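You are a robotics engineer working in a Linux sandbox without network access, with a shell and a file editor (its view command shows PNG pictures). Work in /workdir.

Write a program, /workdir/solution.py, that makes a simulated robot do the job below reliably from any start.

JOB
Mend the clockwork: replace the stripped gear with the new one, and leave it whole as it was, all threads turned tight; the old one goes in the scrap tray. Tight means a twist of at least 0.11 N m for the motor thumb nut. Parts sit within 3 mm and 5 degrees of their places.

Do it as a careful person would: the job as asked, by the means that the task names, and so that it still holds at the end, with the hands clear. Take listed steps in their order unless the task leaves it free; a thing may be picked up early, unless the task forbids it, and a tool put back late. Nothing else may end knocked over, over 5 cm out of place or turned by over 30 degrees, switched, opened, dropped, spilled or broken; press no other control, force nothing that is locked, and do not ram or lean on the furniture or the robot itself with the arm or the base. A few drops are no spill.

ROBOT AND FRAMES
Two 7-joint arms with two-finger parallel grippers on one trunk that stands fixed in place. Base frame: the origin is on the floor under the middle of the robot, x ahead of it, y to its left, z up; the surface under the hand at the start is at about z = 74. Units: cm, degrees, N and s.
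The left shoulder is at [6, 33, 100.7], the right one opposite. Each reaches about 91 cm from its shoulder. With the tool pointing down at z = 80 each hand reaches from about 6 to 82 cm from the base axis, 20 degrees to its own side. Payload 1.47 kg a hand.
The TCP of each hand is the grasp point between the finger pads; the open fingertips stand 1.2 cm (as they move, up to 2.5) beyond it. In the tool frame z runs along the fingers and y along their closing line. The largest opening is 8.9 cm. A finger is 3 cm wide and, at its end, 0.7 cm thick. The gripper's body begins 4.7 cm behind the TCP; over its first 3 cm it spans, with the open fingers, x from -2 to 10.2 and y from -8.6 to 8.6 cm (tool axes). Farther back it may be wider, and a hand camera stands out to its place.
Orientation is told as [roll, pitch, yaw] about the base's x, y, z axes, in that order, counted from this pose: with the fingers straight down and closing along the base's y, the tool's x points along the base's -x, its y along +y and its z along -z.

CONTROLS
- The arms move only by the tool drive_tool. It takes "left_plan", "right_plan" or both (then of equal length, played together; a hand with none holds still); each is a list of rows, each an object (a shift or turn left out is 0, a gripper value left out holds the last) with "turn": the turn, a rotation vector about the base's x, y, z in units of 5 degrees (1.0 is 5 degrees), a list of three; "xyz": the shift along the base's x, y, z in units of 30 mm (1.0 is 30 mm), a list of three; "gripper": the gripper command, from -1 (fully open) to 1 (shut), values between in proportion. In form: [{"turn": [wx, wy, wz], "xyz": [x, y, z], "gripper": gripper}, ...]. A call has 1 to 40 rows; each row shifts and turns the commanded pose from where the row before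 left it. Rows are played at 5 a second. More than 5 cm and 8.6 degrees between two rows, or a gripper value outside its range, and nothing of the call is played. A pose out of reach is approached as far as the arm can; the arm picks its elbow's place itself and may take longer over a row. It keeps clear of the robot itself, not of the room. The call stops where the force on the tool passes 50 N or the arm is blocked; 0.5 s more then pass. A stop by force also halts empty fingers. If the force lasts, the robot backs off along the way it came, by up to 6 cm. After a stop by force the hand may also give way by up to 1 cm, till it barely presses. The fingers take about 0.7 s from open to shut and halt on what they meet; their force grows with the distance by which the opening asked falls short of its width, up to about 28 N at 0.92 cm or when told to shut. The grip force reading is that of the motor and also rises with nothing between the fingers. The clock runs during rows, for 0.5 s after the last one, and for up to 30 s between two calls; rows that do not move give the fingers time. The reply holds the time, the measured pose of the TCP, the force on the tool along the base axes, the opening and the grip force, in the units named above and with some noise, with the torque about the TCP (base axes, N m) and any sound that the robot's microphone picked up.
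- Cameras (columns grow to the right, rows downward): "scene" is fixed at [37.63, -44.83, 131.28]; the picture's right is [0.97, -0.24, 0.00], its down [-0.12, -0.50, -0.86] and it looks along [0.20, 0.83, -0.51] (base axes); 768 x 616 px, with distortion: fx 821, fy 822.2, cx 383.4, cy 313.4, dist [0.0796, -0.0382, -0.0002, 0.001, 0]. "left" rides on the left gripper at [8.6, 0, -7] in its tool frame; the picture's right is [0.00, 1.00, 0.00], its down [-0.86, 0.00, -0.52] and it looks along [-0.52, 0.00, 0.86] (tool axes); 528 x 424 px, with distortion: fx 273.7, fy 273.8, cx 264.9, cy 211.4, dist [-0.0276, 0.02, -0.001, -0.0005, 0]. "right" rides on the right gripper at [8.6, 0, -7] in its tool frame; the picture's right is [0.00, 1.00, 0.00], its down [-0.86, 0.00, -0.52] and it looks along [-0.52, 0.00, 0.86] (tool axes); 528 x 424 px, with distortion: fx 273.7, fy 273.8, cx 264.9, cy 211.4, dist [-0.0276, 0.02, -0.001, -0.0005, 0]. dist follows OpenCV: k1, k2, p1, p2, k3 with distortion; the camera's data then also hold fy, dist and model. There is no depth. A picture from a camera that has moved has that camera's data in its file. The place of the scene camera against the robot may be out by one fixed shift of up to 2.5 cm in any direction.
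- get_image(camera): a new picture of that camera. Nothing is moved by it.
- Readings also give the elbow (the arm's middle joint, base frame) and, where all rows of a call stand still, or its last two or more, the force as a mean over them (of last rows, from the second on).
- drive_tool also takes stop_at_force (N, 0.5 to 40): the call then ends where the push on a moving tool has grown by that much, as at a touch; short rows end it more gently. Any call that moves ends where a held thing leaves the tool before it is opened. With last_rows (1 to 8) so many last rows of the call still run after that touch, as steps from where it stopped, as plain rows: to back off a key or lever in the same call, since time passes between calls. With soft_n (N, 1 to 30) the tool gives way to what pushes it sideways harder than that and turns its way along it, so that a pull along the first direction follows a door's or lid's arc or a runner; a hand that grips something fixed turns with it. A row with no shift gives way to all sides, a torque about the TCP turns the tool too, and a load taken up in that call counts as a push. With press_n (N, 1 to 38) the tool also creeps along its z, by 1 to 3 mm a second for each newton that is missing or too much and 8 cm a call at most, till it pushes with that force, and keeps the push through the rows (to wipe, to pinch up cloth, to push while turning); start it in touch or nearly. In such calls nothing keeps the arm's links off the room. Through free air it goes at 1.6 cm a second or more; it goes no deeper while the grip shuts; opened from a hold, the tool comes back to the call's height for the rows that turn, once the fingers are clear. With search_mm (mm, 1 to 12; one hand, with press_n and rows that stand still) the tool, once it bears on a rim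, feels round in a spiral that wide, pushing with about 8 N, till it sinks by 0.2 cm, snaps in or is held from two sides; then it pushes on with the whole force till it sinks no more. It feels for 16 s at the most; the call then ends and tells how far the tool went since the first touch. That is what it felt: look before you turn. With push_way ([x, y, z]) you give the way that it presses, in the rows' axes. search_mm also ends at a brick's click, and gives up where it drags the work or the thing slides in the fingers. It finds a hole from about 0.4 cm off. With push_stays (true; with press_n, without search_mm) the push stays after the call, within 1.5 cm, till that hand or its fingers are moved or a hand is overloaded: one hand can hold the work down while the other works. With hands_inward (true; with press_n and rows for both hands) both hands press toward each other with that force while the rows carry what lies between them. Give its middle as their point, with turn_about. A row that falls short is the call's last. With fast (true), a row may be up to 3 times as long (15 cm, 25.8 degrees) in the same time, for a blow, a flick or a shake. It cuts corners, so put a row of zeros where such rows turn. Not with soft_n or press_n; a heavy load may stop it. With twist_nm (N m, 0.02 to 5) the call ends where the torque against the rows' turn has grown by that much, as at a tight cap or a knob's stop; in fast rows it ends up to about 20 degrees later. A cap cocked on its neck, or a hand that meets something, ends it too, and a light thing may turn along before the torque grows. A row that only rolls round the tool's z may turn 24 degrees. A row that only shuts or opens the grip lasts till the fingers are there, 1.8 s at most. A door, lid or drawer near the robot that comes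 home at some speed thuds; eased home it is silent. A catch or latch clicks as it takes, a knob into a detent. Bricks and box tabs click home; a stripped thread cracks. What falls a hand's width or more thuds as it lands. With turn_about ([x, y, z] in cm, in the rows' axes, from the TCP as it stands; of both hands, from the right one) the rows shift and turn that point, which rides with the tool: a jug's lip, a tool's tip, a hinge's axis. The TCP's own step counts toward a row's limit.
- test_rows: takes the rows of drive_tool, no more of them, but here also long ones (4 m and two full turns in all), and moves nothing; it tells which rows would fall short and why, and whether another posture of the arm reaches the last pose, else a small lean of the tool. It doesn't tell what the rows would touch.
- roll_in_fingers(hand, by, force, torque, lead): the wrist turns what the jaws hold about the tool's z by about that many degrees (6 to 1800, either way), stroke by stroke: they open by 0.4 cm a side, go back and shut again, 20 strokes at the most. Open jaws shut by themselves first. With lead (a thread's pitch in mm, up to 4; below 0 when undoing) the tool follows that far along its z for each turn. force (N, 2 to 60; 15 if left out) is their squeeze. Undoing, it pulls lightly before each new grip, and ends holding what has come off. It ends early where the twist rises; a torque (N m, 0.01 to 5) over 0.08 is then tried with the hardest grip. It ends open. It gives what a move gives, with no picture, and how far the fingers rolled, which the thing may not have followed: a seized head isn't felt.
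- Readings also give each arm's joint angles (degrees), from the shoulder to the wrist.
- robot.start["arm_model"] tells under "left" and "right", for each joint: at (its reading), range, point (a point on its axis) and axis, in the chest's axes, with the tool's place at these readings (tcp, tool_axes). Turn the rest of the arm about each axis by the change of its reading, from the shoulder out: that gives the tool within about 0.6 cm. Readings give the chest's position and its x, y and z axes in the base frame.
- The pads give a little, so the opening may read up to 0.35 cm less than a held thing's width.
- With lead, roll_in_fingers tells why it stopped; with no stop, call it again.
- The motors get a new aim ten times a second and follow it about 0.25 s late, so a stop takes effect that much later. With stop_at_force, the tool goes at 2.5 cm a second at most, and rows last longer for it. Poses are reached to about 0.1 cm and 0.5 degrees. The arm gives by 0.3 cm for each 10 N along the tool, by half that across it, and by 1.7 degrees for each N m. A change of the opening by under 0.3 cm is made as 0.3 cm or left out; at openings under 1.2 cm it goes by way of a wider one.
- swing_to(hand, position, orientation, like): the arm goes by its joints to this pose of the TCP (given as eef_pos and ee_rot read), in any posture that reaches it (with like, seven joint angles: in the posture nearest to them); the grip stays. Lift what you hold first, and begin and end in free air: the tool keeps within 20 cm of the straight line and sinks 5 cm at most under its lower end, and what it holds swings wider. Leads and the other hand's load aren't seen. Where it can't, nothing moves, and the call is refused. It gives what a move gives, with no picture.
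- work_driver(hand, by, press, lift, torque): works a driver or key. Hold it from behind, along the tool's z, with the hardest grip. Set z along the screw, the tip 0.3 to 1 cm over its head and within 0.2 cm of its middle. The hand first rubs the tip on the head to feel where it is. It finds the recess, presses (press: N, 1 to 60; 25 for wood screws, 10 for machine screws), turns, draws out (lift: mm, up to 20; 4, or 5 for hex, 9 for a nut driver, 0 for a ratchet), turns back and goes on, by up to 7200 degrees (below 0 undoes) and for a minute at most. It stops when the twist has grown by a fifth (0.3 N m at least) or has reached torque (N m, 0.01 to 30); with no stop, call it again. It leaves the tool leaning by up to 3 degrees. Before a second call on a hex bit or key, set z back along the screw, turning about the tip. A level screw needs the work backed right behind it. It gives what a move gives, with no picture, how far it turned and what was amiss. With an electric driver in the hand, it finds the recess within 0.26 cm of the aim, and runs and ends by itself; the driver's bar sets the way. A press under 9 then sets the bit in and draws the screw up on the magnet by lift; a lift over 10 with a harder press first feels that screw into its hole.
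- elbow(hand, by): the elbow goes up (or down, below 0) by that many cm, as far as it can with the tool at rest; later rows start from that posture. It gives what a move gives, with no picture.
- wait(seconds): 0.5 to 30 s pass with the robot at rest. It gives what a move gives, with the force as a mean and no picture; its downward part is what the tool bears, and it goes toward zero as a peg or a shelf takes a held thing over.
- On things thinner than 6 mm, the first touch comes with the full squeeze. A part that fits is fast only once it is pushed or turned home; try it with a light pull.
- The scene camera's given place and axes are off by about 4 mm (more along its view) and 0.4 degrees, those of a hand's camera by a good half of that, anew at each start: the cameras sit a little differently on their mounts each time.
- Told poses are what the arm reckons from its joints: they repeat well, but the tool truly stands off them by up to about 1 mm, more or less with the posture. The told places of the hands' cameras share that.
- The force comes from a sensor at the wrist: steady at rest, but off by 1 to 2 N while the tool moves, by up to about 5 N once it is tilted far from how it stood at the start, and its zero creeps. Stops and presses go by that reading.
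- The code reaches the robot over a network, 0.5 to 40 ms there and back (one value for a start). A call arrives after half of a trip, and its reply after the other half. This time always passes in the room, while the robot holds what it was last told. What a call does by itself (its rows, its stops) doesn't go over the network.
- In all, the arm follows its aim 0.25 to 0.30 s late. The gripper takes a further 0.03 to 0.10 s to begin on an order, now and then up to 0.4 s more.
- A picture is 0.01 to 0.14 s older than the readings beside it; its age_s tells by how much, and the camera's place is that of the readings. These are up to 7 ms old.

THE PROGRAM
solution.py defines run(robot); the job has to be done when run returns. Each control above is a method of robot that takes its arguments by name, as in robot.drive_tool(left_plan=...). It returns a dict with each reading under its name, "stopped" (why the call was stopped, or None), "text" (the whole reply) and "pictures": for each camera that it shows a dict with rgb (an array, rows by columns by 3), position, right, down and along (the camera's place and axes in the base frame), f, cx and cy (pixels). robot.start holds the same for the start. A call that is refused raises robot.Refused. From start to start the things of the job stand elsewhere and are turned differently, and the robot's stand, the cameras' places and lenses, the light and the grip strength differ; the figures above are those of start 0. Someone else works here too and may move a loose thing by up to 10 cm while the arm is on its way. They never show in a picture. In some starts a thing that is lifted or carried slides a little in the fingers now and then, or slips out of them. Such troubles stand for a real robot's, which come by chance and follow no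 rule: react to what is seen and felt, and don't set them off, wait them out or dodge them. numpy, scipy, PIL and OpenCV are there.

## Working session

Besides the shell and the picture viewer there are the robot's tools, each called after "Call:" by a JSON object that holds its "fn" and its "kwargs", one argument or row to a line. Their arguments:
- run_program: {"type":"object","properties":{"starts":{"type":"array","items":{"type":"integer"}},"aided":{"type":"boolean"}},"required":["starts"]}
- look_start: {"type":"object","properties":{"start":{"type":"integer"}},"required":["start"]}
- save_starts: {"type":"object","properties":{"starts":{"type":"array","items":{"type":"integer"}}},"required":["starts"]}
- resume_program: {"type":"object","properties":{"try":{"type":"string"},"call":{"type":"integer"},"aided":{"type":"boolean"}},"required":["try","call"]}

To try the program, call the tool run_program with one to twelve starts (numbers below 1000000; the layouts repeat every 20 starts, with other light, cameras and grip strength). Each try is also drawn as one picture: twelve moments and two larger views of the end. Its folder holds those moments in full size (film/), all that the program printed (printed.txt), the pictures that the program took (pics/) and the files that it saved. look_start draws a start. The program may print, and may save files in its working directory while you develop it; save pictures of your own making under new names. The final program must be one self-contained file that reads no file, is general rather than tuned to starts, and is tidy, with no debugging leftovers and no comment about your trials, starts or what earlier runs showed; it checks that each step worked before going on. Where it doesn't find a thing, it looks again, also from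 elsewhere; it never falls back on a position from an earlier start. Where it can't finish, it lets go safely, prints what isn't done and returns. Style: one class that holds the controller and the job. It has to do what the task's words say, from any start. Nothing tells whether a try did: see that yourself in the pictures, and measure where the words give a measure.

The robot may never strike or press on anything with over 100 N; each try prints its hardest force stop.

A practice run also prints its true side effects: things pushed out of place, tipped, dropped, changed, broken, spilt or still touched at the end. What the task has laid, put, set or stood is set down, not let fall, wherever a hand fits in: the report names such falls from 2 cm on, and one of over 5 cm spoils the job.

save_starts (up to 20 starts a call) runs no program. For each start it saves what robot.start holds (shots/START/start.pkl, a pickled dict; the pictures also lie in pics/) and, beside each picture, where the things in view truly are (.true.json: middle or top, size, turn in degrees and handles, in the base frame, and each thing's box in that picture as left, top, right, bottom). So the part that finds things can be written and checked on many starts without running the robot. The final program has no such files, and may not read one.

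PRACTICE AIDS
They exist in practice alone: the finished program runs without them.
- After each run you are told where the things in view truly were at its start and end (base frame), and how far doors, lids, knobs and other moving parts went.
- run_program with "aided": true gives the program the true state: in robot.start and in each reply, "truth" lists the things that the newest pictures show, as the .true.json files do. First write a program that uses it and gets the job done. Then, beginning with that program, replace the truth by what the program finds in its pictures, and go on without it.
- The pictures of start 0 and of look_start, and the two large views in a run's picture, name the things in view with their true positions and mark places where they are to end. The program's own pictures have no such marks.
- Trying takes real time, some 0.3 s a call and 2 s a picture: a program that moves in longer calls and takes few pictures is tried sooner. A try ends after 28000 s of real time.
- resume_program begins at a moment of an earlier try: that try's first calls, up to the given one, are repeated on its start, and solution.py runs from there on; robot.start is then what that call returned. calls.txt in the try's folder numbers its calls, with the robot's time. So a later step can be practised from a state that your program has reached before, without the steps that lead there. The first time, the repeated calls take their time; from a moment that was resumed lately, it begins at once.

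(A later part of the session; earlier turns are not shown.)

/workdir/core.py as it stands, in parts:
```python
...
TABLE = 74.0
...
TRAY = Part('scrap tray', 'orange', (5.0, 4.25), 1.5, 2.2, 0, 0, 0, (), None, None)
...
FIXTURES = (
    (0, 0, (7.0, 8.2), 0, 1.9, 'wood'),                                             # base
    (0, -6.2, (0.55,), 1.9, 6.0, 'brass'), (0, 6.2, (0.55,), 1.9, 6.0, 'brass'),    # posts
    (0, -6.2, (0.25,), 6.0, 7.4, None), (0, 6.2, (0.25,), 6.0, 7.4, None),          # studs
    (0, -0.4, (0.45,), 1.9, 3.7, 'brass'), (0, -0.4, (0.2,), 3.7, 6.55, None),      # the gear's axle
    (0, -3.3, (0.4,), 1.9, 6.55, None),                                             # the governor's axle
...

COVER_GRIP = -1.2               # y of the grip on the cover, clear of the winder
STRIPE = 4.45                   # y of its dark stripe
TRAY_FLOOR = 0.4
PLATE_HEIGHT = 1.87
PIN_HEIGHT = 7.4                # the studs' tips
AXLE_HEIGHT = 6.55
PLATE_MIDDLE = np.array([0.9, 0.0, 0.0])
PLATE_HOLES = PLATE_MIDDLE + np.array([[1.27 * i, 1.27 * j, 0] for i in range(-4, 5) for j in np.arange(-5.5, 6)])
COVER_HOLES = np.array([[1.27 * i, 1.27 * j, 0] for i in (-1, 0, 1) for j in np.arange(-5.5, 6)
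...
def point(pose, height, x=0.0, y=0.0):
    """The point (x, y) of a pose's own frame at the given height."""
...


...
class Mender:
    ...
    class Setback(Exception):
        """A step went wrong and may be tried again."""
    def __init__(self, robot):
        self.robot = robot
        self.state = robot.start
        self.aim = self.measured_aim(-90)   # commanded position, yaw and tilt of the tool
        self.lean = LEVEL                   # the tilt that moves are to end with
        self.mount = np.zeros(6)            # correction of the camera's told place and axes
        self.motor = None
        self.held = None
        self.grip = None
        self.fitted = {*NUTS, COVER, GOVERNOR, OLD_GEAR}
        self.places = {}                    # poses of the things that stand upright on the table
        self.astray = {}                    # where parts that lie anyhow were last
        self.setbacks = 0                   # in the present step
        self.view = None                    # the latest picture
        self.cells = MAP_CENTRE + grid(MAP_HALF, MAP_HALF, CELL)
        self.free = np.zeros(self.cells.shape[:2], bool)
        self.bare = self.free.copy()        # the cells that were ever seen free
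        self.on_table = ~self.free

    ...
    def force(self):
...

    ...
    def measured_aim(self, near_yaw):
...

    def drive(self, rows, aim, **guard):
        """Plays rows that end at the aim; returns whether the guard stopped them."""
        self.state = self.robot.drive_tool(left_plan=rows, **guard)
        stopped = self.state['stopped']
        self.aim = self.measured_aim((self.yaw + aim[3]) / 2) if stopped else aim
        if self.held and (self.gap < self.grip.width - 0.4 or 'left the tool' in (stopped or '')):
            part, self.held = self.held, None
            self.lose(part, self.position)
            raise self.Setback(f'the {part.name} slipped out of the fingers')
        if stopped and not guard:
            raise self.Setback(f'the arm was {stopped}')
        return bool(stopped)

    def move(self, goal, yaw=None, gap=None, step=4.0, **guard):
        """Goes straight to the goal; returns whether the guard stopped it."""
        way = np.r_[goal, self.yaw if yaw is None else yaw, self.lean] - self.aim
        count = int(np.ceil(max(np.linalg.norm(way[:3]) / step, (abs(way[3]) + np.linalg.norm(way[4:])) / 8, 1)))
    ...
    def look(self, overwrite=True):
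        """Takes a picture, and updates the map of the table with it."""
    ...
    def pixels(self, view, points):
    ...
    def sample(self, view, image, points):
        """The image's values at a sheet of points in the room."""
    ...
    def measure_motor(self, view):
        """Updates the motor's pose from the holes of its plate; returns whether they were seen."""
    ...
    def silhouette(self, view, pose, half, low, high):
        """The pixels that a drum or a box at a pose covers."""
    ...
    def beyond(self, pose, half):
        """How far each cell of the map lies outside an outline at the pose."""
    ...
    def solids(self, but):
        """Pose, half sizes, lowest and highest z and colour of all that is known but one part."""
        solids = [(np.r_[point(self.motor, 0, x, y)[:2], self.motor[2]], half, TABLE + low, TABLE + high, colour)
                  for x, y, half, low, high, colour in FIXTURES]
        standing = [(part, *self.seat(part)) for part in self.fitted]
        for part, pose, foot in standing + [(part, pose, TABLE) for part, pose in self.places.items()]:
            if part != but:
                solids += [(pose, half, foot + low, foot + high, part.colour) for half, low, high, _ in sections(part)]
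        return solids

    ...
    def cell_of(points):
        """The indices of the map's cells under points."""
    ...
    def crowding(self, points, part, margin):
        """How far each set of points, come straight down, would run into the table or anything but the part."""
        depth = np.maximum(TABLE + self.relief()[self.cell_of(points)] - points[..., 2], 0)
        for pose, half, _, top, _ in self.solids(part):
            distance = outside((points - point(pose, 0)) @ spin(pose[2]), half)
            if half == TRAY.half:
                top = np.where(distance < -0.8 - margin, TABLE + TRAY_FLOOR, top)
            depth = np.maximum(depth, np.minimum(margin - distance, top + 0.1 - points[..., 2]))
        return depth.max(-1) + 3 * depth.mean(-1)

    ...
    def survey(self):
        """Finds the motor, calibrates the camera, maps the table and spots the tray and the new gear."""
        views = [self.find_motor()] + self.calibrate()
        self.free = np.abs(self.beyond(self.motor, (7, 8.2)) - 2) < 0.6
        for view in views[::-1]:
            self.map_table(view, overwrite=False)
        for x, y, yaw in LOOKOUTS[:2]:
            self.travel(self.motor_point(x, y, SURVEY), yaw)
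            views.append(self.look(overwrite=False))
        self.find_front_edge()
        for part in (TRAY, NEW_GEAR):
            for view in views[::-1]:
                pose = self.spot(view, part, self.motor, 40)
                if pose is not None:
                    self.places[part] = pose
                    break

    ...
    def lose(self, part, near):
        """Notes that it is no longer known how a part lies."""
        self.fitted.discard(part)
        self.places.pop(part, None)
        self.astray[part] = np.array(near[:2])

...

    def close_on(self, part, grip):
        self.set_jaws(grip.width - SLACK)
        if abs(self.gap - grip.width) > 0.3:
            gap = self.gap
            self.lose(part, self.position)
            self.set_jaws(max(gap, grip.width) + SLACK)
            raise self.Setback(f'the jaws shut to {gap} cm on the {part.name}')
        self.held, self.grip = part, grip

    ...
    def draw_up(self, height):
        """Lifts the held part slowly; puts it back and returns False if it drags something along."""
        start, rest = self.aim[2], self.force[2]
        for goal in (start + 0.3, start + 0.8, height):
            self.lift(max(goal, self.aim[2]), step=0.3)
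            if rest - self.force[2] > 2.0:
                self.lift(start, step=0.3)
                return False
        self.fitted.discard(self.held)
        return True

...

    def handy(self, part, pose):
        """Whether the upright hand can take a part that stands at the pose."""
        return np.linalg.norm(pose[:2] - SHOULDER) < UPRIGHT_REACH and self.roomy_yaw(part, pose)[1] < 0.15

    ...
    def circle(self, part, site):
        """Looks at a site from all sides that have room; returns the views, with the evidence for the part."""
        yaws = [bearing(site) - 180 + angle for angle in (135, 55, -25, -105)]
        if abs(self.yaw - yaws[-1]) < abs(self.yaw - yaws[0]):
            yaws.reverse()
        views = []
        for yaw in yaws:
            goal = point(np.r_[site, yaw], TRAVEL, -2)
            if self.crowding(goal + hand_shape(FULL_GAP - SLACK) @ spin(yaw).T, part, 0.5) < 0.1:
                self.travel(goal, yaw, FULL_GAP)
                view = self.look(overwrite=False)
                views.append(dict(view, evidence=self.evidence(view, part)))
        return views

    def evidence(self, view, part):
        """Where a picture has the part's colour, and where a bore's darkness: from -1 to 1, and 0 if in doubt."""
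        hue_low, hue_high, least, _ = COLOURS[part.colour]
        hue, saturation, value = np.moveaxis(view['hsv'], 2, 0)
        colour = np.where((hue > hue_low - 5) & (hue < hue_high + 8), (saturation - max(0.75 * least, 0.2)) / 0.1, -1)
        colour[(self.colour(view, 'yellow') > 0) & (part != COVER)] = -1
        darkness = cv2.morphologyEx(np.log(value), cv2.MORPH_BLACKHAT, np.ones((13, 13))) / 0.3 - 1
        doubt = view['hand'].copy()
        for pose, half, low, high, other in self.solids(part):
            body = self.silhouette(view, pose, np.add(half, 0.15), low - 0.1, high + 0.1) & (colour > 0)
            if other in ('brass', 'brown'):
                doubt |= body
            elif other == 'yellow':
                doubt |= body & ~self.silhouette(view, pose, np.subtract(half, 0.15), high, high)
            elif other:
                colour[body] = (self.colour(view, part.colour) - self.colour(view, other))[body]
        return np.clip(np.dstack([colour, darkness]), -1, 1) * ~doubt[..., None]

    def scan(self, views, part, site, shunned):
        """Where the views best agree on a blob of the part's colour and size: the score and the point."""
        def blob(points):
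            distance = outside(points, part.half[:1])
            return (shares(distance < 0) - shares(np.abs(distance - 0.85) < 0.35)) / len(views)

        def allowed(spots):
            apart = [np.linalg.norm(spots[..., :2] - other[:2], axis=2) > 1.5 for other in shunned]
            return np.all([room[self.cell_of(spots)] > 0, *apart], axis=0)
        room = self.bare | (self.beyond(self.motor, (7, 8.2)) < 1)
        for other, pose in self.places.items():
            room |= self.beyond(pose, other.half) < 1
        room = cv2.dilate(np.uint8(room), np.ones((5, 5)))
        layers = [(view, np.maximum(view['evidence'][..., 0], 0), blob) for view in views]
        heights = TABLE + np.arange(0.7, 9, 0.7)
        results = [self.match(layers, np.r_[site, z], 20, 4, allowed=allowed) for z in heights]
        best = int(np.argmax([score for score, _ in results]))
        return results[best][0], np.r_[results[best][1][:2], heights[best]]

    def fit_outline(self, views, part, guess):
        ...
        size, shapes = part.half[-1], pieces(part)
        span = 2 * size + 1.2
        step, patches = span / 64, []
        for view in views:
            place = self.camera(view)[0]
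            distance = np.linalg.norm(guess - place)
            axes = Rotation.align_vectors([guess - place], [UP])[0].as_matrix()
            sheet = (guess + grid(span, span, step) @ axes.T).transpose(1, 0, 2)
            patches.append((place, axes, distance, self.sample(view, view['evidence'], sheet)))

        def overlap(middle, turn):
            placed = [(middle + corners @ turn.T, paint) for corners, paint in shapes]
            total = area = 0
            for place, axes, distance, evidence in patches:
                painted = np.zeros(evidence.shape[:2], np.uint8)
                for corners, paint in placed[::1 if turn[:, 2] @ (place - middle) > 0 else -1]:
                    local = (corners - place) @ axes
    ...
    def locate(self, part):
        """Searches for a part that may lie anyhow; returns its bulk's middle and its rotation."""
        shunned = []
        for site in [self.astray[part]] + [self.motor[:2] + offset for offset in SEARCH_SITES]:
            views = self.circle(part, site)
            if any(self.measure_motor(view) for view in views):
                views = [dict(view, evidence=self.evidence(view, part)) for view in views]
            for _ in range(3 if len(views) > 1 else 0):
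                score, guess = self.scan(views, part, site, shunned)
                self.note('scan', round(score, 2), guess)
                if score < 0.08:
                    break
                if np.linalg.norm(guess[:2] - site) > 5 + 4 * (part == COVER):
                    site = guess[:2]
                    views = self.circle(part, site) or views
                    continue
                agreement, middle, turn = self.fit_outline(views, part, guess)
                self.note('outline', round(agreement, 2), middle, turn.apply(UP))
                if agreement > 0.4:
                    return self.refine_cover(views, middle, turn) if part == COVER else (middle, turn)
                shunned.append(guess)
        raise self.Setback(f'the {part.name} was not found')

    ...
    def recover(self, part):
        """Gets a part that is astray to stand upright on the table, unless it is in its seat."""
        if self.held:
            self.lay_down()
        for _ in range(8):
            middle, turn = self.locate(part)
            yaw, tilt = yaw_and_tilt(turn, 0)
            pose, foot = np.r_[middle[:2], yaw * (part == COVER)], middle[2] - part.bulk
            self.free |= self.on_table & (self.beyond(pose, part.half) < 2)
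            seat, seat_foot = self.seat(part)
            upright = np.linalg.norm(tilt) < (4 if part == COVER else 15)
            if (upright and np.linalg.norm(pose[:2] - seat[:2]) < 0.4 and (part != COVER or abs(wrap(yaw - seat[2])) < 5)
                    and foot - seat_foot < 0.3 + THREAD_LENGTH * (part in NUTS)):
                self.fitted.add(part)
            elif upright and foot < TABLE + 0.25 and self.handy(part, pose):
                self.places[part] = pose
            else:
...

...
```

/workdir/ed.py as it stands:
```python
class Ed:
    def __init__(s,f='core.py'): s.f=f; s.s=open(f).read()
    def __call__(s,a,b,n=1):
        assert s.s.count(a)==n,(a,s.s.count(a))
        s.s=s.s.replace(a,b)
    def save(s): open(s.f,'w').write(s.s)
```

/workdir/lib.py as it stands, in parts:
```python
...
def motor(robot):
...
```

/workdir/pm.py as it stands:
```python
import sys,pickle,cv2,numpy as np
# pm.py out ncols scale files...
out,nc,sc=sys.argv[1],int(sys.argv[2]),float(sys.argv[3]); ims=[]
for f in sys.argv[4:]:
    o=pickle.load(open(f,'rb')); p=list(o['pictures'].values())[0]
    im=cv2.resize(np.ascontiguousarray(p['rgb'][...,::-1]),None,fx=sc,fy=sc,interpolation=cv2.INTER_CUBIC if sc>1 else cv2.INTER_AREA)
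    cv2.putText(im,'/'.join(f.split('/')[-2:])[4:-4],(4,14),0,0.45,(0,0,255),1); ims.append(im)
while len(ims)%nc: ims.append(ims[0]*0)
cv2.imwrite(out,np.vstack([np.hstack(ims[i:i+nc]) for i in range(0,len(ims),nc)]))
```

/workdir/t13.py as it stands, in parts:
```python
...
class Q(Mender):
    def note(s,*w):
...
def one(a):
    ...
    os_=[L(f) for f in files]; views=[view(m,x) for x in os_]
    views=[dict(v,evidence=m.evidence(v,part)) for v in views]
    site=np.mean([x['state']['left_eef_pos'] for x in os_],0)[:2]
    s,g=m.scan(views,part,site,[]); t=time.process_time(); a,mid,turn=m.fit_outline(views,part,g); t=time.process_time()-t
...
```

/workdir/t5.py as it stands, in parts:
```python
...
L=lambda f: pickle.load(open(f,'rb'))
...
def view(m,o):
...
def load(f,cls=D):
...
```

```bash
cd /workdir; grep -v "circle\|tuck_elbow\|> fits\|back_off\|PIC" runs/017_start20/log.txt | sed 's/np.float64//g; s/stopped in row.*/STOP/' | awk '/TRUTH/{n++} n>=1 && n<2' | cut -c1-170 | grep -v "lift/let_go\|lift/travel\|move/set_down\|move/turn_up"
```

```text
   > TRUTH governor ([51.3, 2.0, 74.9], 180)
   > scan 0.34 [51.24  2.01 74.7 ]
   > outline 0.72 [51.324  1.978 74.572] [-0.009  0.003 -1.   ]
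   > plan 2.6 ((-212.1148627282245), array([0.167, 0.541, 0.   ])) [0.3  0.   0.35] 70 [-0.94   0.    -0.342]
#28 move/travel/turn_up 324.2 [51.71, 1.8, 86.52] [0.0, 0.2, 147.9] F [0.1, -0.5, 0.5] T 0.01 g 3.81 0.0 el 20 j7 -9  
#30 move/lower/turn_up 330.9 [51.69, 1.81, 76.49] [0.1, -0.3, 147.9] F [0.2, -0.3, 0.4] T 0.01 g 3.81 0.2 el 16 j7 -14  
#31 set_jaws/close_on/turn_up 331.9 [51.7, 1.81, 76.53] [0.1, -0.3, 147.9] F [0.4, 0.1, 0.8] T 0.02 g 2.61 27.8 el 16 j7 -14  
#32 move/lift/draw_up 332.8 [51.68, 1.8, 76.84] [0.1, -0.3, 147.9] F [0.1, -0.3, 0.1] T 0.01 g 2.61 28.0 el 16 j7 -14  
#33 move/lift/draw_up 333.9 [51.63, 1.81, 77.29] [0.1, -0.3, 147.9] F [0.3, -0.3, 0.1] T 0.01 g 2.61 28.0 el 16 j7 -13  
#34 move/lift/draw_up 336.3 [51.7, 1.78, 79.57] [0.1, -0.3, 147.9] F [0.0, 0.1, -0.3] T 0.01 g 2.61 28.0 el 17 j7 -12  
#36 move/travel/lay_down 341.5 [53.73, 11.86, 86.47] [0.1, 0.3, -90.3] F [0.2, -0.4, 0.2] T 0.01 g 2.61 28.3 el 18 j7 93  
#37 move/lay_down/turn_up 344.1 [53.76, 11.85, 86.38] [0.4, 70.3, -90.0] F [-0.4, -1.7, -0.2] T -0.05 g 2.61 28.5 el 6 j7 115  
#40 move/lower/set_down 349.3 [53.79, 11.9, 76.81] [-0.6, 70.2, -91.1] F [-0.7, -1.0, 1.1] T -0.08 g 2.61 28.1 el 6 j7 121 STOP
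#41 move/lower/set_down 350.4 [53.81, 11.95, 76.76] [-0.7, 70.1, -91.1] F [-0.6, -1.0, 0.5] T -0.06 g 2.61 28.1 el 6 j7 121 STOP
   > set down 0.37
#42 set_jaws/let_go/lay_down 351.4 [53.79, 11.85, 76.76] [-0.7, 70.0, -90.6] F [-0.8, -1.1, 1.3] T -0.1 g 3.81 0.0 el 6 j7 121  
   > scan 0.71 [54.185 13.134 75.4  ]
   > outline 0.91 [54.106 13.155 75.192] [-0.033  0.999 -0.002]
   > plan 0.35 ((-88.13582015703719), array([-15.081,  -0.491,  -0.   ])) [0.5  0.   0.55] 70 [-0.087 -0.     0.996]
#53 move/travel/turn_up 374.8 [54.01, 14.16, 86.5] [-0.1, 0.0, -88.1] F [0.8, -0.8, 0.1] T 0.02 g 3.81 0.0 el 20 j7 95  
#55 move/lower/turn_up 381.7 [54.02, 14.06, 76.74] [-0.1, -15.0, -87.9] F [0.7, 0.0, 0.2] T -0.01 g 3.81 0.0 el 19 j7 70  
#56 set_jaws/close_on/turn_up 382.9 [54.05, 14.08, 76.82] [0.0, -15.0, -88.0] F [1.8, -0.9, 2.7] T -0.01 g 2.52 27.7 el 19 j7 70  
#57 move/lift/draw_up 383.8 [54.03, 14.09, 76.99] [-0.2, -15.0, -87.9] F [0.5, 0.2, -0.2] T 0.0 g 2.52 27.5 el 19 j7 70  
#58 move/lift/draw_up 384.7 [54.04, 14.11, 76.83] [-0.1, -15.0, -87.9] F [0.4, 0.2, 0.7] T 0.01 g 2.52 27.6 el 19 j7 70  
#59 set_jaws/let_go/turn_up 385.7 [54.03, 14.09, 76.74] [-0.1, -15.0, -87.9] F [0.1, -0.2, 1.0] T 0.01 g 3.81 0.1 el 19 j7 70  
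   > SETBACK the governor is caught
   > scan 0.7 [53.906 13.155 75.4  ]
   > outline 0.91 [53.986 13.174 75.205] [-0.041  0.999 -0.007]
   > plan 0.35 ((-87.66115623986434), array([-15.392,  -0.629,  -0.   ])) [0.5  0.   0.55] 70 [-0.087 -0.     0.996]
#71 move/travel/turn_up 408.3 [54.02, 14.14, 86.5] [-0.3, 0.0, -87.5] F [0.1, -0.7, 0.2] T 0.02 g 3.81 0.0 el 21 j7 98  
#73 move/lower/turn_up 415.2 [54.02, 14.15, 76.75] [-0.2, -15.2, -87.4] F [0.9, -0.4, 1.1] T -0.02 g 3.81 0.7 el 20 j7 71  
#74 set_jaws/close_on/turn_up 416.1 [54.08, 14.18, 76.84] [-0.1, -15.2, -87.4] F [1.6, 0.8, 2.4] T 0.01 g 2.52 28.1 el 20 j7 71  
#75 move/lift/draw_up 417.0 [53.97, 14.07, 77.0] [-0.2, -15.2, -87.4] F [0.7, 0.1, 0.0] T -0.01 g 2.52 27.3 el 20 j7 72  
#76 move/lift/draw_up 418.0 [54.04, 14.11, 76.81] [-0.1, -15.1, -87.4] F [0.8, 0.7, 1.1] T -0.01 g 2.52 28.2 el 20 j7 72  
#77 set_jaws/let_go/turn_up 418.9 [53.99, 14.12, 76.77] [-0.3, -15.4, -87.4] F [0.3, -0.3, 0.5] T 0.0 g 3.84 0.1 el 20 j7 71  
   > SETBACK the governor is caught
   > scan 0.71 [53.786 13.174 75.4  ]
   > outline 0.89 [53.868 13.114 75.195] [-0.02   1.     0.015]
   > plan 0.5 ((-88.84151215446173), array([-14.135,  -0.286,   0.   ])) [0.5  0.   0.55] 70 [-0.087  0.     0.996]
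#89 move/travel/turn_up 441.5 [53.82, 14.1, 86.49] [-0.1, 0.0, -88.2] F [0.1, -0.4, 0.1] T 0.02 g 3.84 0.1 el 22 j7 100  
#91 move/lower/turn_up 448.4 [53.8, 14.11, 76.74] [-0.3, -14.1, -88.5] F [0.6, 0.0, 1.0] T -0.01 g 3.84 0.3 el 21 j7 74  
#92 set_jaws/close_on/turn_up 449.3 [53.85, 14.11, 76.83] [-0.2, -14.2, -88.5] F [1.2, 0.3, 2.5] T 0.01 g 2.55 27.8 el 21 j7 74  
#93 move/lift/draw_up 450.2 [53.8, 14.12, 76.99] [-0.3, -14.1, -88.5] F [0.5, 0.0, 0.2] T 0.0 g 2.55 27.5 el 21 j7 74  
#94 move/lift/draw_up 451.2 [53.82, 14.1, 76.81] [-0.3, -14.1, -88.5] F [0.3, -0.2, 0.7] T 0.01 g 2.55 28.0 el 21 j7 74  
#95 set_jaws/let_go/turn_up 452.1 [53.82, 14.1, 76.81] [-0.3, -14.1, -88.5] F [0.2, -0.2, 0.4] T 0.01 g 3.84 0.1 el 21 j7 74  
   > SETBACK the governor is caught
   > scan 0.7 [53.468 13.114 75.4  ]
   > outline 0.92 [53.369 13.066 75.195] [-0.067  0.998 -0.009]
   > plan 0.55 ((-86.16257320934551), array([-10.495,  -0.704,   0.   ])) [0.5  0.   0.65] 70 [-0.174  0.     0.985]
#107 move/travel/turn_up 474.7 [53.15, 13.68, 86.47] [-0.1, -0.1, -85.7] F [0.3, 0.0, 0.3] T 0.01 g 3.81 0.0 el 23 j7 105  
#109 move/lower/turn_up 481.6 [53.19, 13.76, 76.69] [-0.3, -10.5, -85.8] F [0.4, -0.2, 0.3] T 0.0 g 3.81 0.1 el 21 j7 83  
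#110 set_jaws/close_on/turn_up 482.6 [53.22, 13.76, 76.74] [-0.2, -10.5, -85.9] F [1.4, 0.1, 1.4] T -0.01 g 2.52 27.9 el 21 j7 83  
#111 move/lift/draw_up 483.5 [53.15, 13.75, 77.04] [-0.3, -10.5, -85.8] F [0.5, -0.1, 0.1] T 0.01 g 2.52 28.0 el 21 j7 83  
#112 move/lift/draw_up 484.6 [53.17, 13.77, 77.5] [-0.3, -10.5, -85.8] F [0.6, 0.1, 0.1] T 0.0 g 2.52 28.2 el 22 j7 84  
#113 move/lift/draw_up 487.0 [53.16, 13.76, 79.73] [-0.3, -10.5, -85.8] F [0.3, 0.2, -0.2] T 0.0 g 2.52 27.8 el 22 j7 87  
#115 move/travel/lay_down 489.4 [53.69, 11.25, 86.49] [0.0, 0.1, -89.6] F [0.0, -0.3, -0.2] T 0.01 g 2.52 28.1 el 22 j7 104  
#116 move/lay_down/turn_up 492.1 [53.69, 11.24, 86.51] [0.8, 70.0, -89.1] F [-0.4, -1.9, -0.6] T -0.05 g 2.52 27.4 el 8 j7 123  
#119 move/lower/set_down 497.3 [53.76, 11.22, 76.9] [0.6, 69.8, -89.3] F [-0.2, -1.8, 0.5] T -0.01 g 2.52 28.4 el 7 j7 128 STOP
#120 move/lower/set_down 498.4 [53.76, 11.2, 76.89] [0.8, 69.9, -89.3] F [-0.5, -1.2, 1.4] T -0.07 g 2.52 27.6 el 7 j7 128 STOP
   > set down 0.54
#121 set_jaws/let_go/lay_down 499.3 [53.69, 11.29, 76.93] [1.3, 69.9, -88.7] F [0.4, -1.5, 1.3] T 0.06 g 3.81 0.0 el 7 j7 129  
   > scan 0.95 [53.942 12.305 75.4  ]
   > outline 0.95 [53.838 12.339 75.069] [0.004 0.005 1.   ]
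```

```bash
cd /workdir && grep "   >\|close_on" runs/017_start20/log.txt | grep -v "> fits" | sed 's/np.float64//g; s/stopped in row.*/STOP/' | awk '/TRUTH/{n++} n>=2' | cut -c1-150
```

```text
   > TRUTH governor ([53.8, 12.3, 74.9], 0)
   > spot first thumb nut 0.95 [53.23 -1.23  0.  ]
#138 set_jaws/close_on/grasp 528.0 [53.24, -1.18, 76.81] [0.0, 0.2, -90.0] F [0.1, -0.1, 0.6] T 0.02 g 1.83 27.4 el 14 j7 110  
   > TRUTH first thumb nut None
   > scan 0.98 [56.57 -0.4  74.7 ]
   > outline 0.95 [56.507 -0.315 74.463] [-0.007  0.01  -1.   ]
   > plan 2.83 ((-54.43099053742867), array([0.583, 0.417, 0.   ])) [0.7  0.   0.35] 70 [-0.94   0.    -0.342]
#160 set_jaws/close_on/turn_up 568.3 [56.17, 0.2, 76.57] [0.0, 0.8, -54.3] F [0.7, -0.2, 0.6] T 0.02 g 1.89 27.8 el 13 j7 140  
   > set down -0.05
   > scan 0.92 [44.642  3.247 74.7  ]
   > outline 0.9 [44.712  3.29  74.885] [-0.124  0.992 -0.01 ]
   > plan 1.23 ((-82.8658633051931), array([19.282,  2.413,  0.   ])) [0.9  0.   0.45] 70 [-0.643  0.     0.766]
#188 set_jaws/close_on/turn_up 621.0 [44.59, 3.61, 77.12] [0.0, 19.3, -83.0] F [0.3, -0.8, 0.1] T 0.02 g 1.89 28.1 el 10 j7 120  
   > set down 0.01
   > scan 0.99 [45.195  2.85  74.7  ]
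   > outline 0.94 [45.133  2.893 74.721] [-0.011 -0.007  1.   ]
   > TRUTH first thumb nut ([45.1, 2.9, 74.6], 0)
   > spot new gear 0.87 [60.9 35.4  0. ]
#216 set_jaws/close_on/grasp 667.0 [60.84, 35.33, 77.74] [0.1, -0.5, -90.1] F [0.2, -0.8, 0.3] T 0.01 g 1.29 28.5 el 21 j7 59  
   > TRUTH new gear ([64.5, -2.0, 75.1], 0)
   > scan 0.91 [64.31 -2.13 74.7 ]
   > scan 0.95 [64.31 -2.13 74.7 ]
   > outline 0.97 [64.43  -1.998 74.7  ] [0. 0. 1.]
   > plan 0.24 ((-330.0), array([ 2.5 , -4.33, -0.  ])) [-0.1   0.    0.45] 0 [0.087 0.    0.996]
#246 set_jaws/close_on/turn_up 713.2 [64.3, -1.54, 76.83] [1.0, -20.8, -138.8] F [0.0, 1.0, 5.5] T -0.04 g 3.75 25.6 el 15 j7 45  
   > SETBACK the new gear is caught
   > scan 0.98 [64.23  -1.798 74.7  ]
   > outline 0.98 [64.128 -1.875 74.635] [-0.017  0.019  1.   ]
   > TRUTH new gear ([64.1, -1.9, 75.1], 0)
   > spot governor 0.97 [53.74 12.34  0.  ]
#267 set_jaws/close_on/grasp 737.4 [54.31, 11.76, 77.31] [-0.4, -27.0, -16.2] F [0.7, -0.4, 0.2] T 0.02 g 2.55 27.7 el 4 j7 129  
   > TRUTH governor ([59.0, 3.5, 76.7], 180)
   > scan 0.64 [58.96  3.59 76.1 ]
   > scan 0.51 [59.16  3.39 75.4 ]
   > outline 0.65 [58.948  3.391 76.479] [-0.065 -0.096 -0.993]
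   > plan 1.85 ((-304.03192369228714), array([ 19.373, -13.083,  -0.   ])) [0.3  0.   0.55] 70 [-0.985  0.     0.174]
#297 set_jaws/close_on/turn_up 783.0 [59.48, 2.79, 78.01] [-15.9, -8.6, -161.5] F [0.1, -0.1, 2.1] T -0.03 g 2.76 28.2 el 10 j7 25  
   > SETBACK the governor is caught
   > scan 0.94 [58.548 -0.809 75.4  ]
   > outline 0.95 [58.472 -0.903 75.154] [-0.018 -0.033  0.999]
   > TRUTH governor ([58.5, -0.9, 74.9], 0)
   > spot first thumb nut 0.99 [45.23  2.79  0.  ]
#318 set_jaws/close_on/grasp 808.0 [46.41, 2.86, 76.91] [-0.1, -26.6, -6.5] F [0.1, 1.5, 3.1] T -0.01 g 0.6 0.3 el 6 j7 160  
#319 set_jaws/close_on/grasp 809.1 [46.31, 2.62, 76.89] [-0.2, -26.6, -6.6] F [0.4, -1.5, 2.9] T -0.01 g 3.12 0.1 el 6 j7 160  
   > SETBACK the jaws shut to 0.6 cm on the first thumb nut
   > scan 0.91 [44.61  2.86 74.7 ]
   > outline 0.79 [44.648  2.995 74.782] [-0.034  0.047  0.998]
   > spot first thumb nut 0.95 [44.65  3.    0.  ]
#334 set_jaws/close_on/grasp 836.6 [44.72, 3.08, 76.93] [-0.2, -26.5, -6.6] F [0.4, 0.6, 3.4] T 0.01 g 1.89 28.0 el 7 j7 160  
   > TRUTH first thumb nut ([62.8, 7.5, 76.6], 0)
   > scan 0.68 [62.71  7.43 76.8 ]
   > outline 0.32 [62.661  7.413 76.811] [0.608 0.163 0.777]
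   > scan 0.37 [64.51 -8.97 81.7 ]
   > scan 0.22 [ 55.71 -28.97  75.4 ]
   > scan 0.55 [64.272  6.882 75.4  ]
   > scan 0.44 [62.672 13.482 82.4  ]
   > scan 0.44 [64.272  6.882 75.4  ]
   > scan 0.41 [ 55.672 -14.118  78.2  ]
   > scan 0.53 [ 55.872 -28.318  75.4  ]
   > scan 0.37 [ 55.872 -28.718  75.4  ]
   > outline 0.72 [ 55.959 -28.169  75.09 ] [0.389 0.921 0.   ]
   > plan 2.99 ((-295.5779496764205), array([-24.226,  -5.37 ,  -0.   ])) [1.1  0.   0.35] -15 [ 0.819 -0.     0.574]
#429 set_jaws/close_on/turn_up 948.2 [55.24, -28.28, 77.41] [19.5, -15.5, -130.4] F [0.8, 0.2, 2.2] T -0.06 g 2.19 27.9 el 7 j7 73  
   > SETBACK the first thumb nut is caught
   > scan 0.94 [ 55.959 -28.769  74.7  ]
   > outline 0.77 [ 56.041 -28.704  74.881] [-0.255  0.234  0.938]
   > plan 0.27 ((-222.59900816930514), array([-17.086, -18.581,  -0.   ])) [0.9  0.   0.55] 5 [0. 0. 1.]
#447 set_jaws/close_on/turn_up 981.4 [56.06, -28.71, 76.93] [0.0, 25.4, 137.4] F [1.1, 0.4, 0.5] T -0.06 g 2.19 27.2 el 5 j7 -13  
   > set down 0.38
   > scan 0.98 [57.209 -7.015 74.7  ]
   > outline 0.75 [57.251 -7.015 74.752] [-0.1   -0.002  0.995]
   > TRUTH first thumb nut ([62.8, 7.5, 76.6], 0)
   > spot new gear 0.94 [64.33 -1.88  0.  ]
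#475 set_jaws/close_on/grasp 1027.3 [64.13, -1.89, 77.7] [-0.1, 0.1, -90.1] F [0.0, -0.4, 0.5] T 0.0 g 1.2 27.9 el 9 j7 96  
   > TRUTH new gear ([54.6, 7.9, 75.1], 0)
   > scan 0.73 [54.72  8.   74.7 ]
   > scan 0.99 [54.52  7.8  74.7 ]
   > outline 1.0 [54.55   7.897 74.555] [ 0.024 -0.001  1.   ]
   > TRUTH new gear ([54.6, 7.9, 75.1], 0)
```

```bash
cd /workdir && awk '/^#216 /{p=1} /^#249 /{p=0} p' runs/017_start20/log.txt | grep -v "PIC\|> fits" | sed 's/np.float64//g; s/stopped in row.*/STOP/; s/F \[.*T / /' | cut -c1-150; grep -n "nut" runs/017_start20/log.txt | head -0; python3 pm.py v/a.png 4 0.75 $(grep -B12 "outline 0.32" runs/017_start20/log.txt | grep PIC | awk '{printf "runs/017_start20/%03d_*.pkl ", $3}')
```

```text
#216 set_jaws/close_on/grasp 667.0 [60.84, 35.33, 77.74] [0.1, -0.5, -90.1]  0.01 g 1.29 28.5 el 21 j7 59  
#217 move/lift/pick_up 668.3 [60.81, 35.39, 79.2] [0.0, -0.4, -90.1]  0.0 g 1.29 27.6 el 21 j7 59  
#218 move/lift/travel 669.5 [60.76, 35.4, 86.51] [0.0, -0.4, -90.1]  0.0 g 1.29 28.1 el 22 j7 64  
#219 move/travel/drop 672.2 [57.93, -2.1, 86.53] [0.0, -0.5, -90.2]  0.01 g 1.29 27.5 el 12 j7 102  
#220 move/drop/MAIN 674.0 [57.9, -1.88, 86.48] [-0.1, 34.2, -90.2]  -0.02 g 1.29 27.9 el 13 j7 122  
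#221 move/lift/drop 674.9 [57.91, -1.93, 86.52] [-0.1, 34.2, -90.2]  -0.02 g 1.29 27.8 el 12 j7 121  
#222 set_jaws/drop/MAIN 675.9 [57.92, -1.95, 86.53] [-0.1, 34.2, -90.2]  -0.03 g 2.49 0.2 el 12 j7 121  
#223 drop/MAIN/_run_code 678.4 [57.92, -1.94, 86.52] [-0.1, 34.2, -90.2]  -0.03 g 2.49 0.0 el 12 j7 121  
#224 move/lift/drop 679.5 [57.79, -1.92, 87.47] [-0.1, 34.0, -90.2]  0.0 g 2.49 0.1 el 12 j7 121  
#225 move/travel/drop 681.8 [57.89, -1.92, 87.5] [0.0, -25.9, -89.9]  -0.08 g 2.49 0.1 el 19 j7 86  
   > TRUTH new gear ([64.5, -2.0, 75.1], 0)
#227 move/travel/circle 683.0 [57.53, 0.12, 86.53] [0.2, -25.6, -79.1]  -0.05 g 8.88 0.0 el 20 j7 93  
#229 move/travel/circle 685.8 [59.73, -1.23, 86.48] [-0.1, -25.6, -159.1]  -0.03 g 8.88 0.1 el 20 j7 41  
#231 move/travel/circle 686.8 [59.54, -1.29, 86.42] [0.1, -25.5, -165.4]  -0.03 g 8.88 0.1 el 20 j7 40  
#233 move/travel/circle 687.9 [59.2, -1.21, 86.49] [0.4, -25.3, -169.0]  -0.02 g 8.88 0.1 el 20 j7 37  
   > scan 0.91 [64.31 -2.13 74.7 ]
#235 move/travel/circle 689.1 [59.29, -1.09, 86.46] [0.4, -25.3, -169.0]  -0.04 g 8.88 0.1 el 20 j7 37  
#237 move/travel/circle 692.1 [62.92, -2.18, 86.45] [2.4, -26.4, -89.8]  -0.05 g 8.88 0.0 el 20 j7 88  
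#239 move/travel/circle 695.2 [64.34, -0.15, 86.4] [0.2, -26.0, -8.8]  0.0 g 8.88 0.1 el 10 j7 175  
#241 move/travel/circle 696.2 [64.19, -0.1, 86.39] [0.4, -25.6, 0.2]  0.0 g 8.88 0.1 el 4 j7 176  
   > scan 0.95 [64.31 -2.13 74.7 ]
   > outline 0.97 [64.43  -1.998 74.7  ] [0. 0. 1.]
   > plan 0.24 ((-330.0), array([ 2.5 , -4.33, -0.  ])) [-0.1   0.    0.45] 0 [0.087 0.    0.996]
#243 move/travel/turn_up 705.0 [64.28, -1.09, 86.43] [0.3, -25.7, -138.8]  -0.05 g 5.16 0.2 el 22 j7 56  
#244 move/turn_up/recover 706.1 [64.31, -1.26, 86.49] [1.3, -21.0, -139.0]  -0.03 g 5.16 0.1 el 17 j7 49  
#245 move/lower/turn_up 712.0 [64.25, -1.61, 76.71] [1.2, -21.0, -139.0]  -0.04 g 5.16 0.5 el 15 j7 45  
#246 set_jaws/close_on/turn_up 713.2 [64.3, -1.54, 76.83] [1.0, -20.8, -138.8]  -0.04 g 3.75 25.6 el 15 j7 45  
#247 move/lift/draw_up 714.1 [64.23, -1.6, 76.86] [1.1, -21.0, -139.0]  -0.05 g 3.75 26.0 el 15 j7 45  
#248 move/lift/draw_up 715.0 [64.32, -1.7, 76.84] [1.1, -21.0, -138.9]  -0.01 g 3.75 25.7 el 15 j7 46  
```

View /workdir/v/a.png

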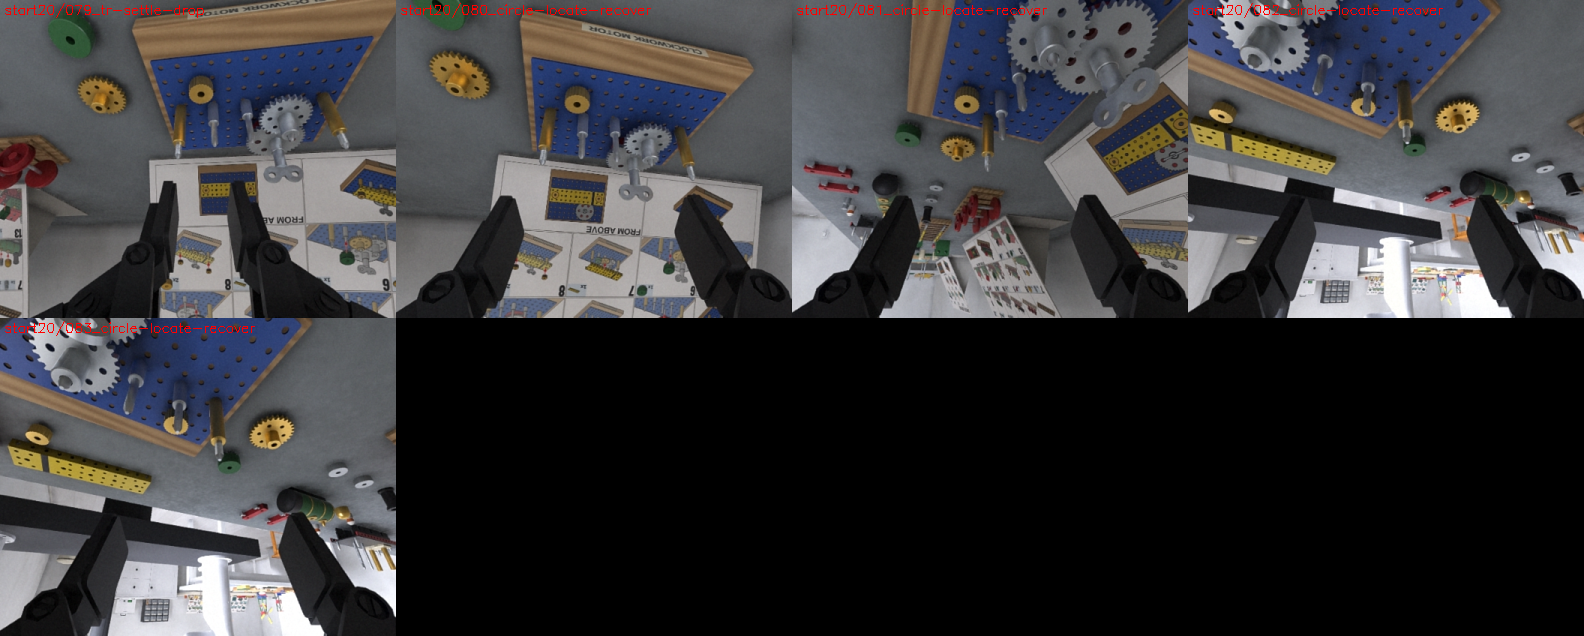

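```bash
cd /workdir && python3 - <<'E'
from ed import Ed
rep=Ed()
rep('''        stopped = self.state['stopped']
        self.aim = self.measured_aim((self.yaw + aim[3]) / 2) if stopped else aim
''','''        stopped, reached = self.state['stopped'], self.measured_aim((self.yaw + aim[3]) / 2)
        short = np.linalg.norm(reached[:3] - aim[:3]) > 1.2 or np.linalg.norm(reached[3:] - aim[3:]) > 4
        self.aim = reached if stopped or short else aim
''')
rep('''            raise self.Setback(f'the arm was {stopped}')
        return bool(stopped)
''','''            raise self.Setback(f'the arm was {stopped}')
        if short and not stopped:
            self.note('SHORT', self.state['text'][:400])
            raise self.Setback('the arm fell short of its goal')
        return bool(stopped)
''')
rep('''        self.setbacks = 0                   # in the present step
''','''        self.unloaded = 0.0                 # the upward force on the tool before the jaws shut
        self.setbacks = 0                   # in the present step
''')
rep('''    def close_on(self, part, grip):
''','''    def close_on(self, part, grip):
        self.unloaded = self.force[2]
''')
rep("start, rest = self.aim[2], self.force[2]","start, rest = self.aim[2], min(self.force[2], self.unloaded)")
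# tray as floor and walls
rep('''            if part != but:
                solids +=''','''            if part == TRAY:
                solids += fixed(pose, TRAY_SHAPE)
            elif part != but:
                solids +=''')
rep('''        solids = [(np.r_[point(self.motor, 0, x, y)[:2], self.motor[2]], half, TABLE + low, TABLE + high, colour)
                  for x, y, half, low, high, colour in FIXTURES]
''','''        def fixed(pose, shape):
            return [(np.r_[point(pose, 0, x, y)[:2], pose[2]], half, TABLE + low, TABLE + high, colour)
                    for x, y, half, low, high, colour in shape]
        solids = fixed(self.motor, FIXTURES)
''')
rep('''            if half == TRAY.half:
                top = np.where(distance < -0.8 - margin, TABLE + TRAY_FLOOR, top)
''','')
rep('''
COVER_GRIP = -1.2 ''','''TRAY_FLOOR = 0.4
TRAY_SHAPE = ((0, 0, TRAY.half, 0, TRAY_FLOOR, 'orange'),
              *[(x, 0, (0.35, 4.25), 0, TRAY.top, 'orange') for x in (-4.65, 4.65)],
              *[(0, y, (5.0, 0.35), 0, TRAY.top, 'orange') for y in (-3.9, 3.9)])

COVER_GRIP = -1.2 ''')
rep('''TRAY_FLOOR = 0.4
PLATE_HEIGHT''','PLATE_HEIGHT')
# occlusion
rep('''    def evidence(self, view, part):
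        """Where a picture has the part's colour, and where a bore's darkness: from -1 to 1, and 0 if in doubt."""
''','''    def evidence(self, view, part, level=np.inf):
        """Where a picture has the part's colour, and where a bore's darkness: from -1 to 1, and 0 if in doubt.

        Things that stand higher than the level may hide the part.
        """
''')
rep('''            elif other:
                colour[body] = (self.colour(view, part.colour) - self.colour(view, other))[body]
''','''            elif other:
                colour[body] = (self.colour(view, part.colour) - self.colour(view, other))[body]
            if high > level:
                doubt |= self.silhouette(view, pose, np.add(half, 0.1), max(low, level), high) & (colour < 0)
''')
rep('''        """Looks at a site from all sides that have room; returns the views, with the evidence for the part."""''','''        """Looks at a site from all sides that have room; returns the views."""''')
rep('''                view = self.look(overwrite=False)
                views.append(dict(view, evidence=self.evidence(view, part)))
        return views
''','''                views.append(self.look(overwrite=False))
        any(self.measure_motor(view) for view in views)
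        return views
''')
rep('''    def scan(self, views, part, site, shunned):''','''    def may_lie(self, points):
        """Whether a part can have come to lie at these points, rather than another thing having stood there."""
        room = self.bare | (self.beyond(self.motor, (7, 8.2)) < 1.5)
        for part, pose in self.places.items():
            room |= self.beyond(pose, part.half) < 1.5
        return room[self.cell_of(points)]

    def scan(self, views, part, site, shunned):''')
rep('''            return np.all([room[self.cell_of(spots)] > 0, *apart], axis=0)
        room = self.bare | (self.beyond(self.motor, (7, 8.2)) < 1)
        for other, pose in self.places.items():
            room |= self.beyond(pose, other.half) < 1
        room = cv2.dilate(np.uint8(room), np.ones((5, 5)))
        layers = [(view, np.maximum(view['evidence'][..., 0], 0), blob) for view in views]
''','''            return np.all([self.may_lie(spots), *apart], axis=0)
        layers = [(view, np.maximum(self.evidence(view, part)[..., 0], 0), blob) for view in views]
''')
rep("self.sample(view, view['evidence'], sheet)))","self.sample(view, self.evidence(view, part, guess[2]), sheet)))")
rep('''            if any(self.measure_motor(view) for view in views):
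                views = [dict(view, evidence=self.evidence(view, part)) for view in views]
''','')
rep("                if agreement > 0.4:\n","                if agreement > 0.5 and self.may_lie(middle):\n")
rep('''        self.places.pop(part, None)
''','''        if part in self.places:
            self.bare |= self.beyond(self.places.pop(part), part.half) < 1.5
''')
rep('''            elif upright and foot < TABLE + 0.25 and self.handy(part, pose):''','''            elif upright and foot < TABLE + 0.6 and not self.in_tray(middle) and self.handy(part, pose):''')
rep('''    def handy(self, part, pose):''','''    def in_tray(self, place):
        return TRAY in self.places and self.beyond(self.places[TRAY], TRAY.half)[self.cell_of(place)] < 0

    def handy(self, part, pose):''')
rep.save()
s=open('t13.py').read()
s=s.replace("    views=[dict(v,evidence=m.evidence(v,part)) for v in views]\n","")
open('t13.py','w').write(s)
s=open('t8.py').read()
s=s.replace("    views=[dict(v,evidence=m.evidence(v,part)) for v in views]\n","")
open('t8.py','w').write(s)
E
python3 t13.py runs/017_start20 runs/015_start27 runs/015_start24:4 | cut -c1-170
```

```text
017_start20/003 govern n4 scan 0.34 agr 0.72 c [51.33  1.98 74.87] tilt 178 low 73.98 | 180 err [ 0.03 -0.02 -0.03] | (2357, 178) [] 1.9s
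017_start20/007 govern n4 scan 0.71 agr 0.91 c [54.11 12.86 75.2 ] tilt  90 low 73.90 | 90 err [ 0.01 -0.04 -0.1 ] | (3851, 90) [] 1.9s
017_start20/011 govern n4 scan 0.71 agr 0.91 c [53.98 12.87 75.2 ] tilt  90 low 73.90 | 90 err [-0.02 -0.03 -0.1 ] | (3742, 90) [] 1.8s
017_start20/015 govern n4 scan 0.72 agr 0.89 c [53.88 12.83 75.19] tilt  88 low 73.90 | 90 err [-0.02  0.03 -0.11] | (3727, 88) [] 1.9s
017_start20/019 govern n4 scan 0.70 agr 0.92 c [53.39 12.77 75.21] tilt  90 low 73.91 | 90 err [-0.01 -0.03 -0.09] | (3819, 90) [] 1.8s
017_start20/023 govern n4 scan 0.95 agr 0.95 c [53.84 12.33 74.77] tilt   0 low 73.91 | 0 err [ 0.04  0.03 -0.13] | (6165, 1) [] 2.1s
017_start20/030 first  n4 scan 0.97 agr 0.95 c [56.5  -0.32 74.56] tilt 179 low 73.90 | None err None | (5715, 179) [(5476, 0)] 1.8s
017_start20/034 first  n4 scan 0.94 agr 0.90 c [44.72  3.18 74.87] tilt  92 low 73.90 | 90 err [ 0.02 -0.02 -0.13] | (4397, 92) [] 2.0s
017_start20/038 first  n4 scan 0.99 agr 0.94 c [45.13  2.89 74.62] tilt   1 low 73.95 | 0 err [ 0.03 -0.01  0.02] | (5782, 2) [(5479, 179)] 1.8s
017_start20/049 new ge n4 scan 0.95 agr 0.96 c [64.42 -1.99 75.35] tilt   1 low 74.23 | 0 err [-0.08  0.01  0.25] | (6555, 2) [(4680, 158)] 2.4s
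017_start20/053 new ge n4 scan 0.98 agr 0.99 c [64.09 -1.89 75.26] tilt   2 low 74.13 | 0 err [-0.01  0.01  0.16] | (7185, 3) [(5673, 171)] 2.4s
017_start20/064 govern n4 scan 0.50 agr 0.88 c [59.02  3.49 76.73] tilt 175 low 75.79 | 180 err [ 0.02 -0.01  0.03] | (3002, 176) [(2052, 57)] 1.9s
017_start20/068 govern n4 scan 0.95 agr 0.95 c [58.49 -0.89 74.84] tilt   2 low 73.96 | 0 err [-0.01  0.01 -0.06] | (6166, 2) [] 2.3s
017_start20/074 first  n4 scan 0.91 agr 0.79 c [44.63  2.98 74.68] tilt   1 low 74.01 | 0 err [ 0.03 -0.02  0.08] | (4888, 2) [(4599, 177)] 1.9s
017_start20/080 first  n4 scan 0.68 agr 0.62 c [62.82  7.67 76.74] tilt  79 low 75.73 | 0 err [0.02 0.17 0.14] | (2256, 80) [(2240, 13)] 1.8s
017_start20/116 first  n4 scan 0.32 agr -0.42 c [ 59.01 -23.09  79.1 ] tilt  40 low 78.14 | 0 err [ -3.79 -30.59   2.5 ] | (-1831, 40) [(-1943, 153)] 1.9s
017_start20/120 first  n4 scan 0.94 agr 0.77 c [ 56.06 -28.68  74.71] tilt  11 low 73.97 | 0 err [ -6.74 -36.18  -1.89] | (4843, 11) [(4825, 171)] 1.8s
017_start20/124 first  n4 scan 0.98 agr 0.76 c [57.29 -6.93 74.71] tilt  10 low 73.97 | 0 err [ -5.51 -14.43  -1.89] | (4910, 11) [(4906, 171)] 1.7s
017_start20/135 new ge n4 scan 0.99 agr 1.00 c [54.56  7.86 75.2 ] tilt   1 low 74.08 | 0 err [-0.04 -0.04  0.1 ] | (7398, 2) [(5169, 177)] 2.2s
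015_start27/020 new ge n4 scan 0.83 agr 0.81 c [54.92 27.64 75.13] tilt   2 low 74.01 | 0 err [-0.08 -0.06  0.03] | (5513, 2) [(3306, 132)] 2.2s
015_start24/024 cover n4 scan 0.67 agr 0.94 c [36.94 19.59 74.48] tilt   0 low 73.97 | 0 err [ 0.04 -0.01 -0.02] | (3984, 3) [(-178, 47)] 1.0s
015_start24/044 cover n4 scan 0.67 agr 0.95 c [42.21 16.06 74.47] tilt   0 low 73.95 | 0 err [ 0.01  0.06 -0.03] | (4024, 1) [(487, 47)] 1.1s
014_start20/008 govern n3 scan 0.34 agr 0.67 c [44.8   2.06 74.93] tilt 177 low 74.04 | 180 err [-0.   -0.04  0.03] | (1601, 178) [] 1.5s
012_start24/020 govern n4 scan 0.38 agr 0.92 c [46.94 15.91 75.54] tilt 121 low 73.99 | 134 err [0.14 0.11 0.04] | (2543, 122) [(1997, 84)] 1.9s
```

```bash
cd /workdir && cat > ev.py <<'E'
from t5 import *
def show(files,part,g,R_=36):
    o,m,v=load(files[-1]); part=part or list(m.astray)[0]; cols=[]
    for f in files:
        v=view(m,L(f)); e=m.evidence(v,part,g[2]); c,r=m.pixels(v,np.array(g)).astype(int)
        sl=np.s_[max(r-R_,0):r+R_,c-R_:c+R_]
        up=lambda a: cv2.resize(np.uint8(np.clip(a,0,255)),(288,288),interpolation=cv2.INTER_NEAREST)
        cols.append(np.vstack([up(v['rgb'][sl][...,::-1]*1.3),cv2.cvtColor(up(128+127*e[sl][...,0]),cv2.COLOR_GRAY2BGR),cv2.cvtColor(up(128+127*e[sl][...,1]),cv2.COLOR_GRAY2BGR)]))
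    cv2.imwrite('v/a.png',np.hstack(cols))
if __name__=='__main__':
    d,k,n=sys.argv[1],int(sys.argv[2]),int(sys.argv[3])
    show([glob.glob('runs/%s/%03d_*'%(d,i))[0] for i in range(k,k+n)],None,list(map(float,sys.argv[4:7])),int(sys.argv[7]) if len(sys.argv)>7 else 36)
E
python3 ev.py 017_start20 80 4 62.8 7.5 76.6
```

```text
(no output)
```

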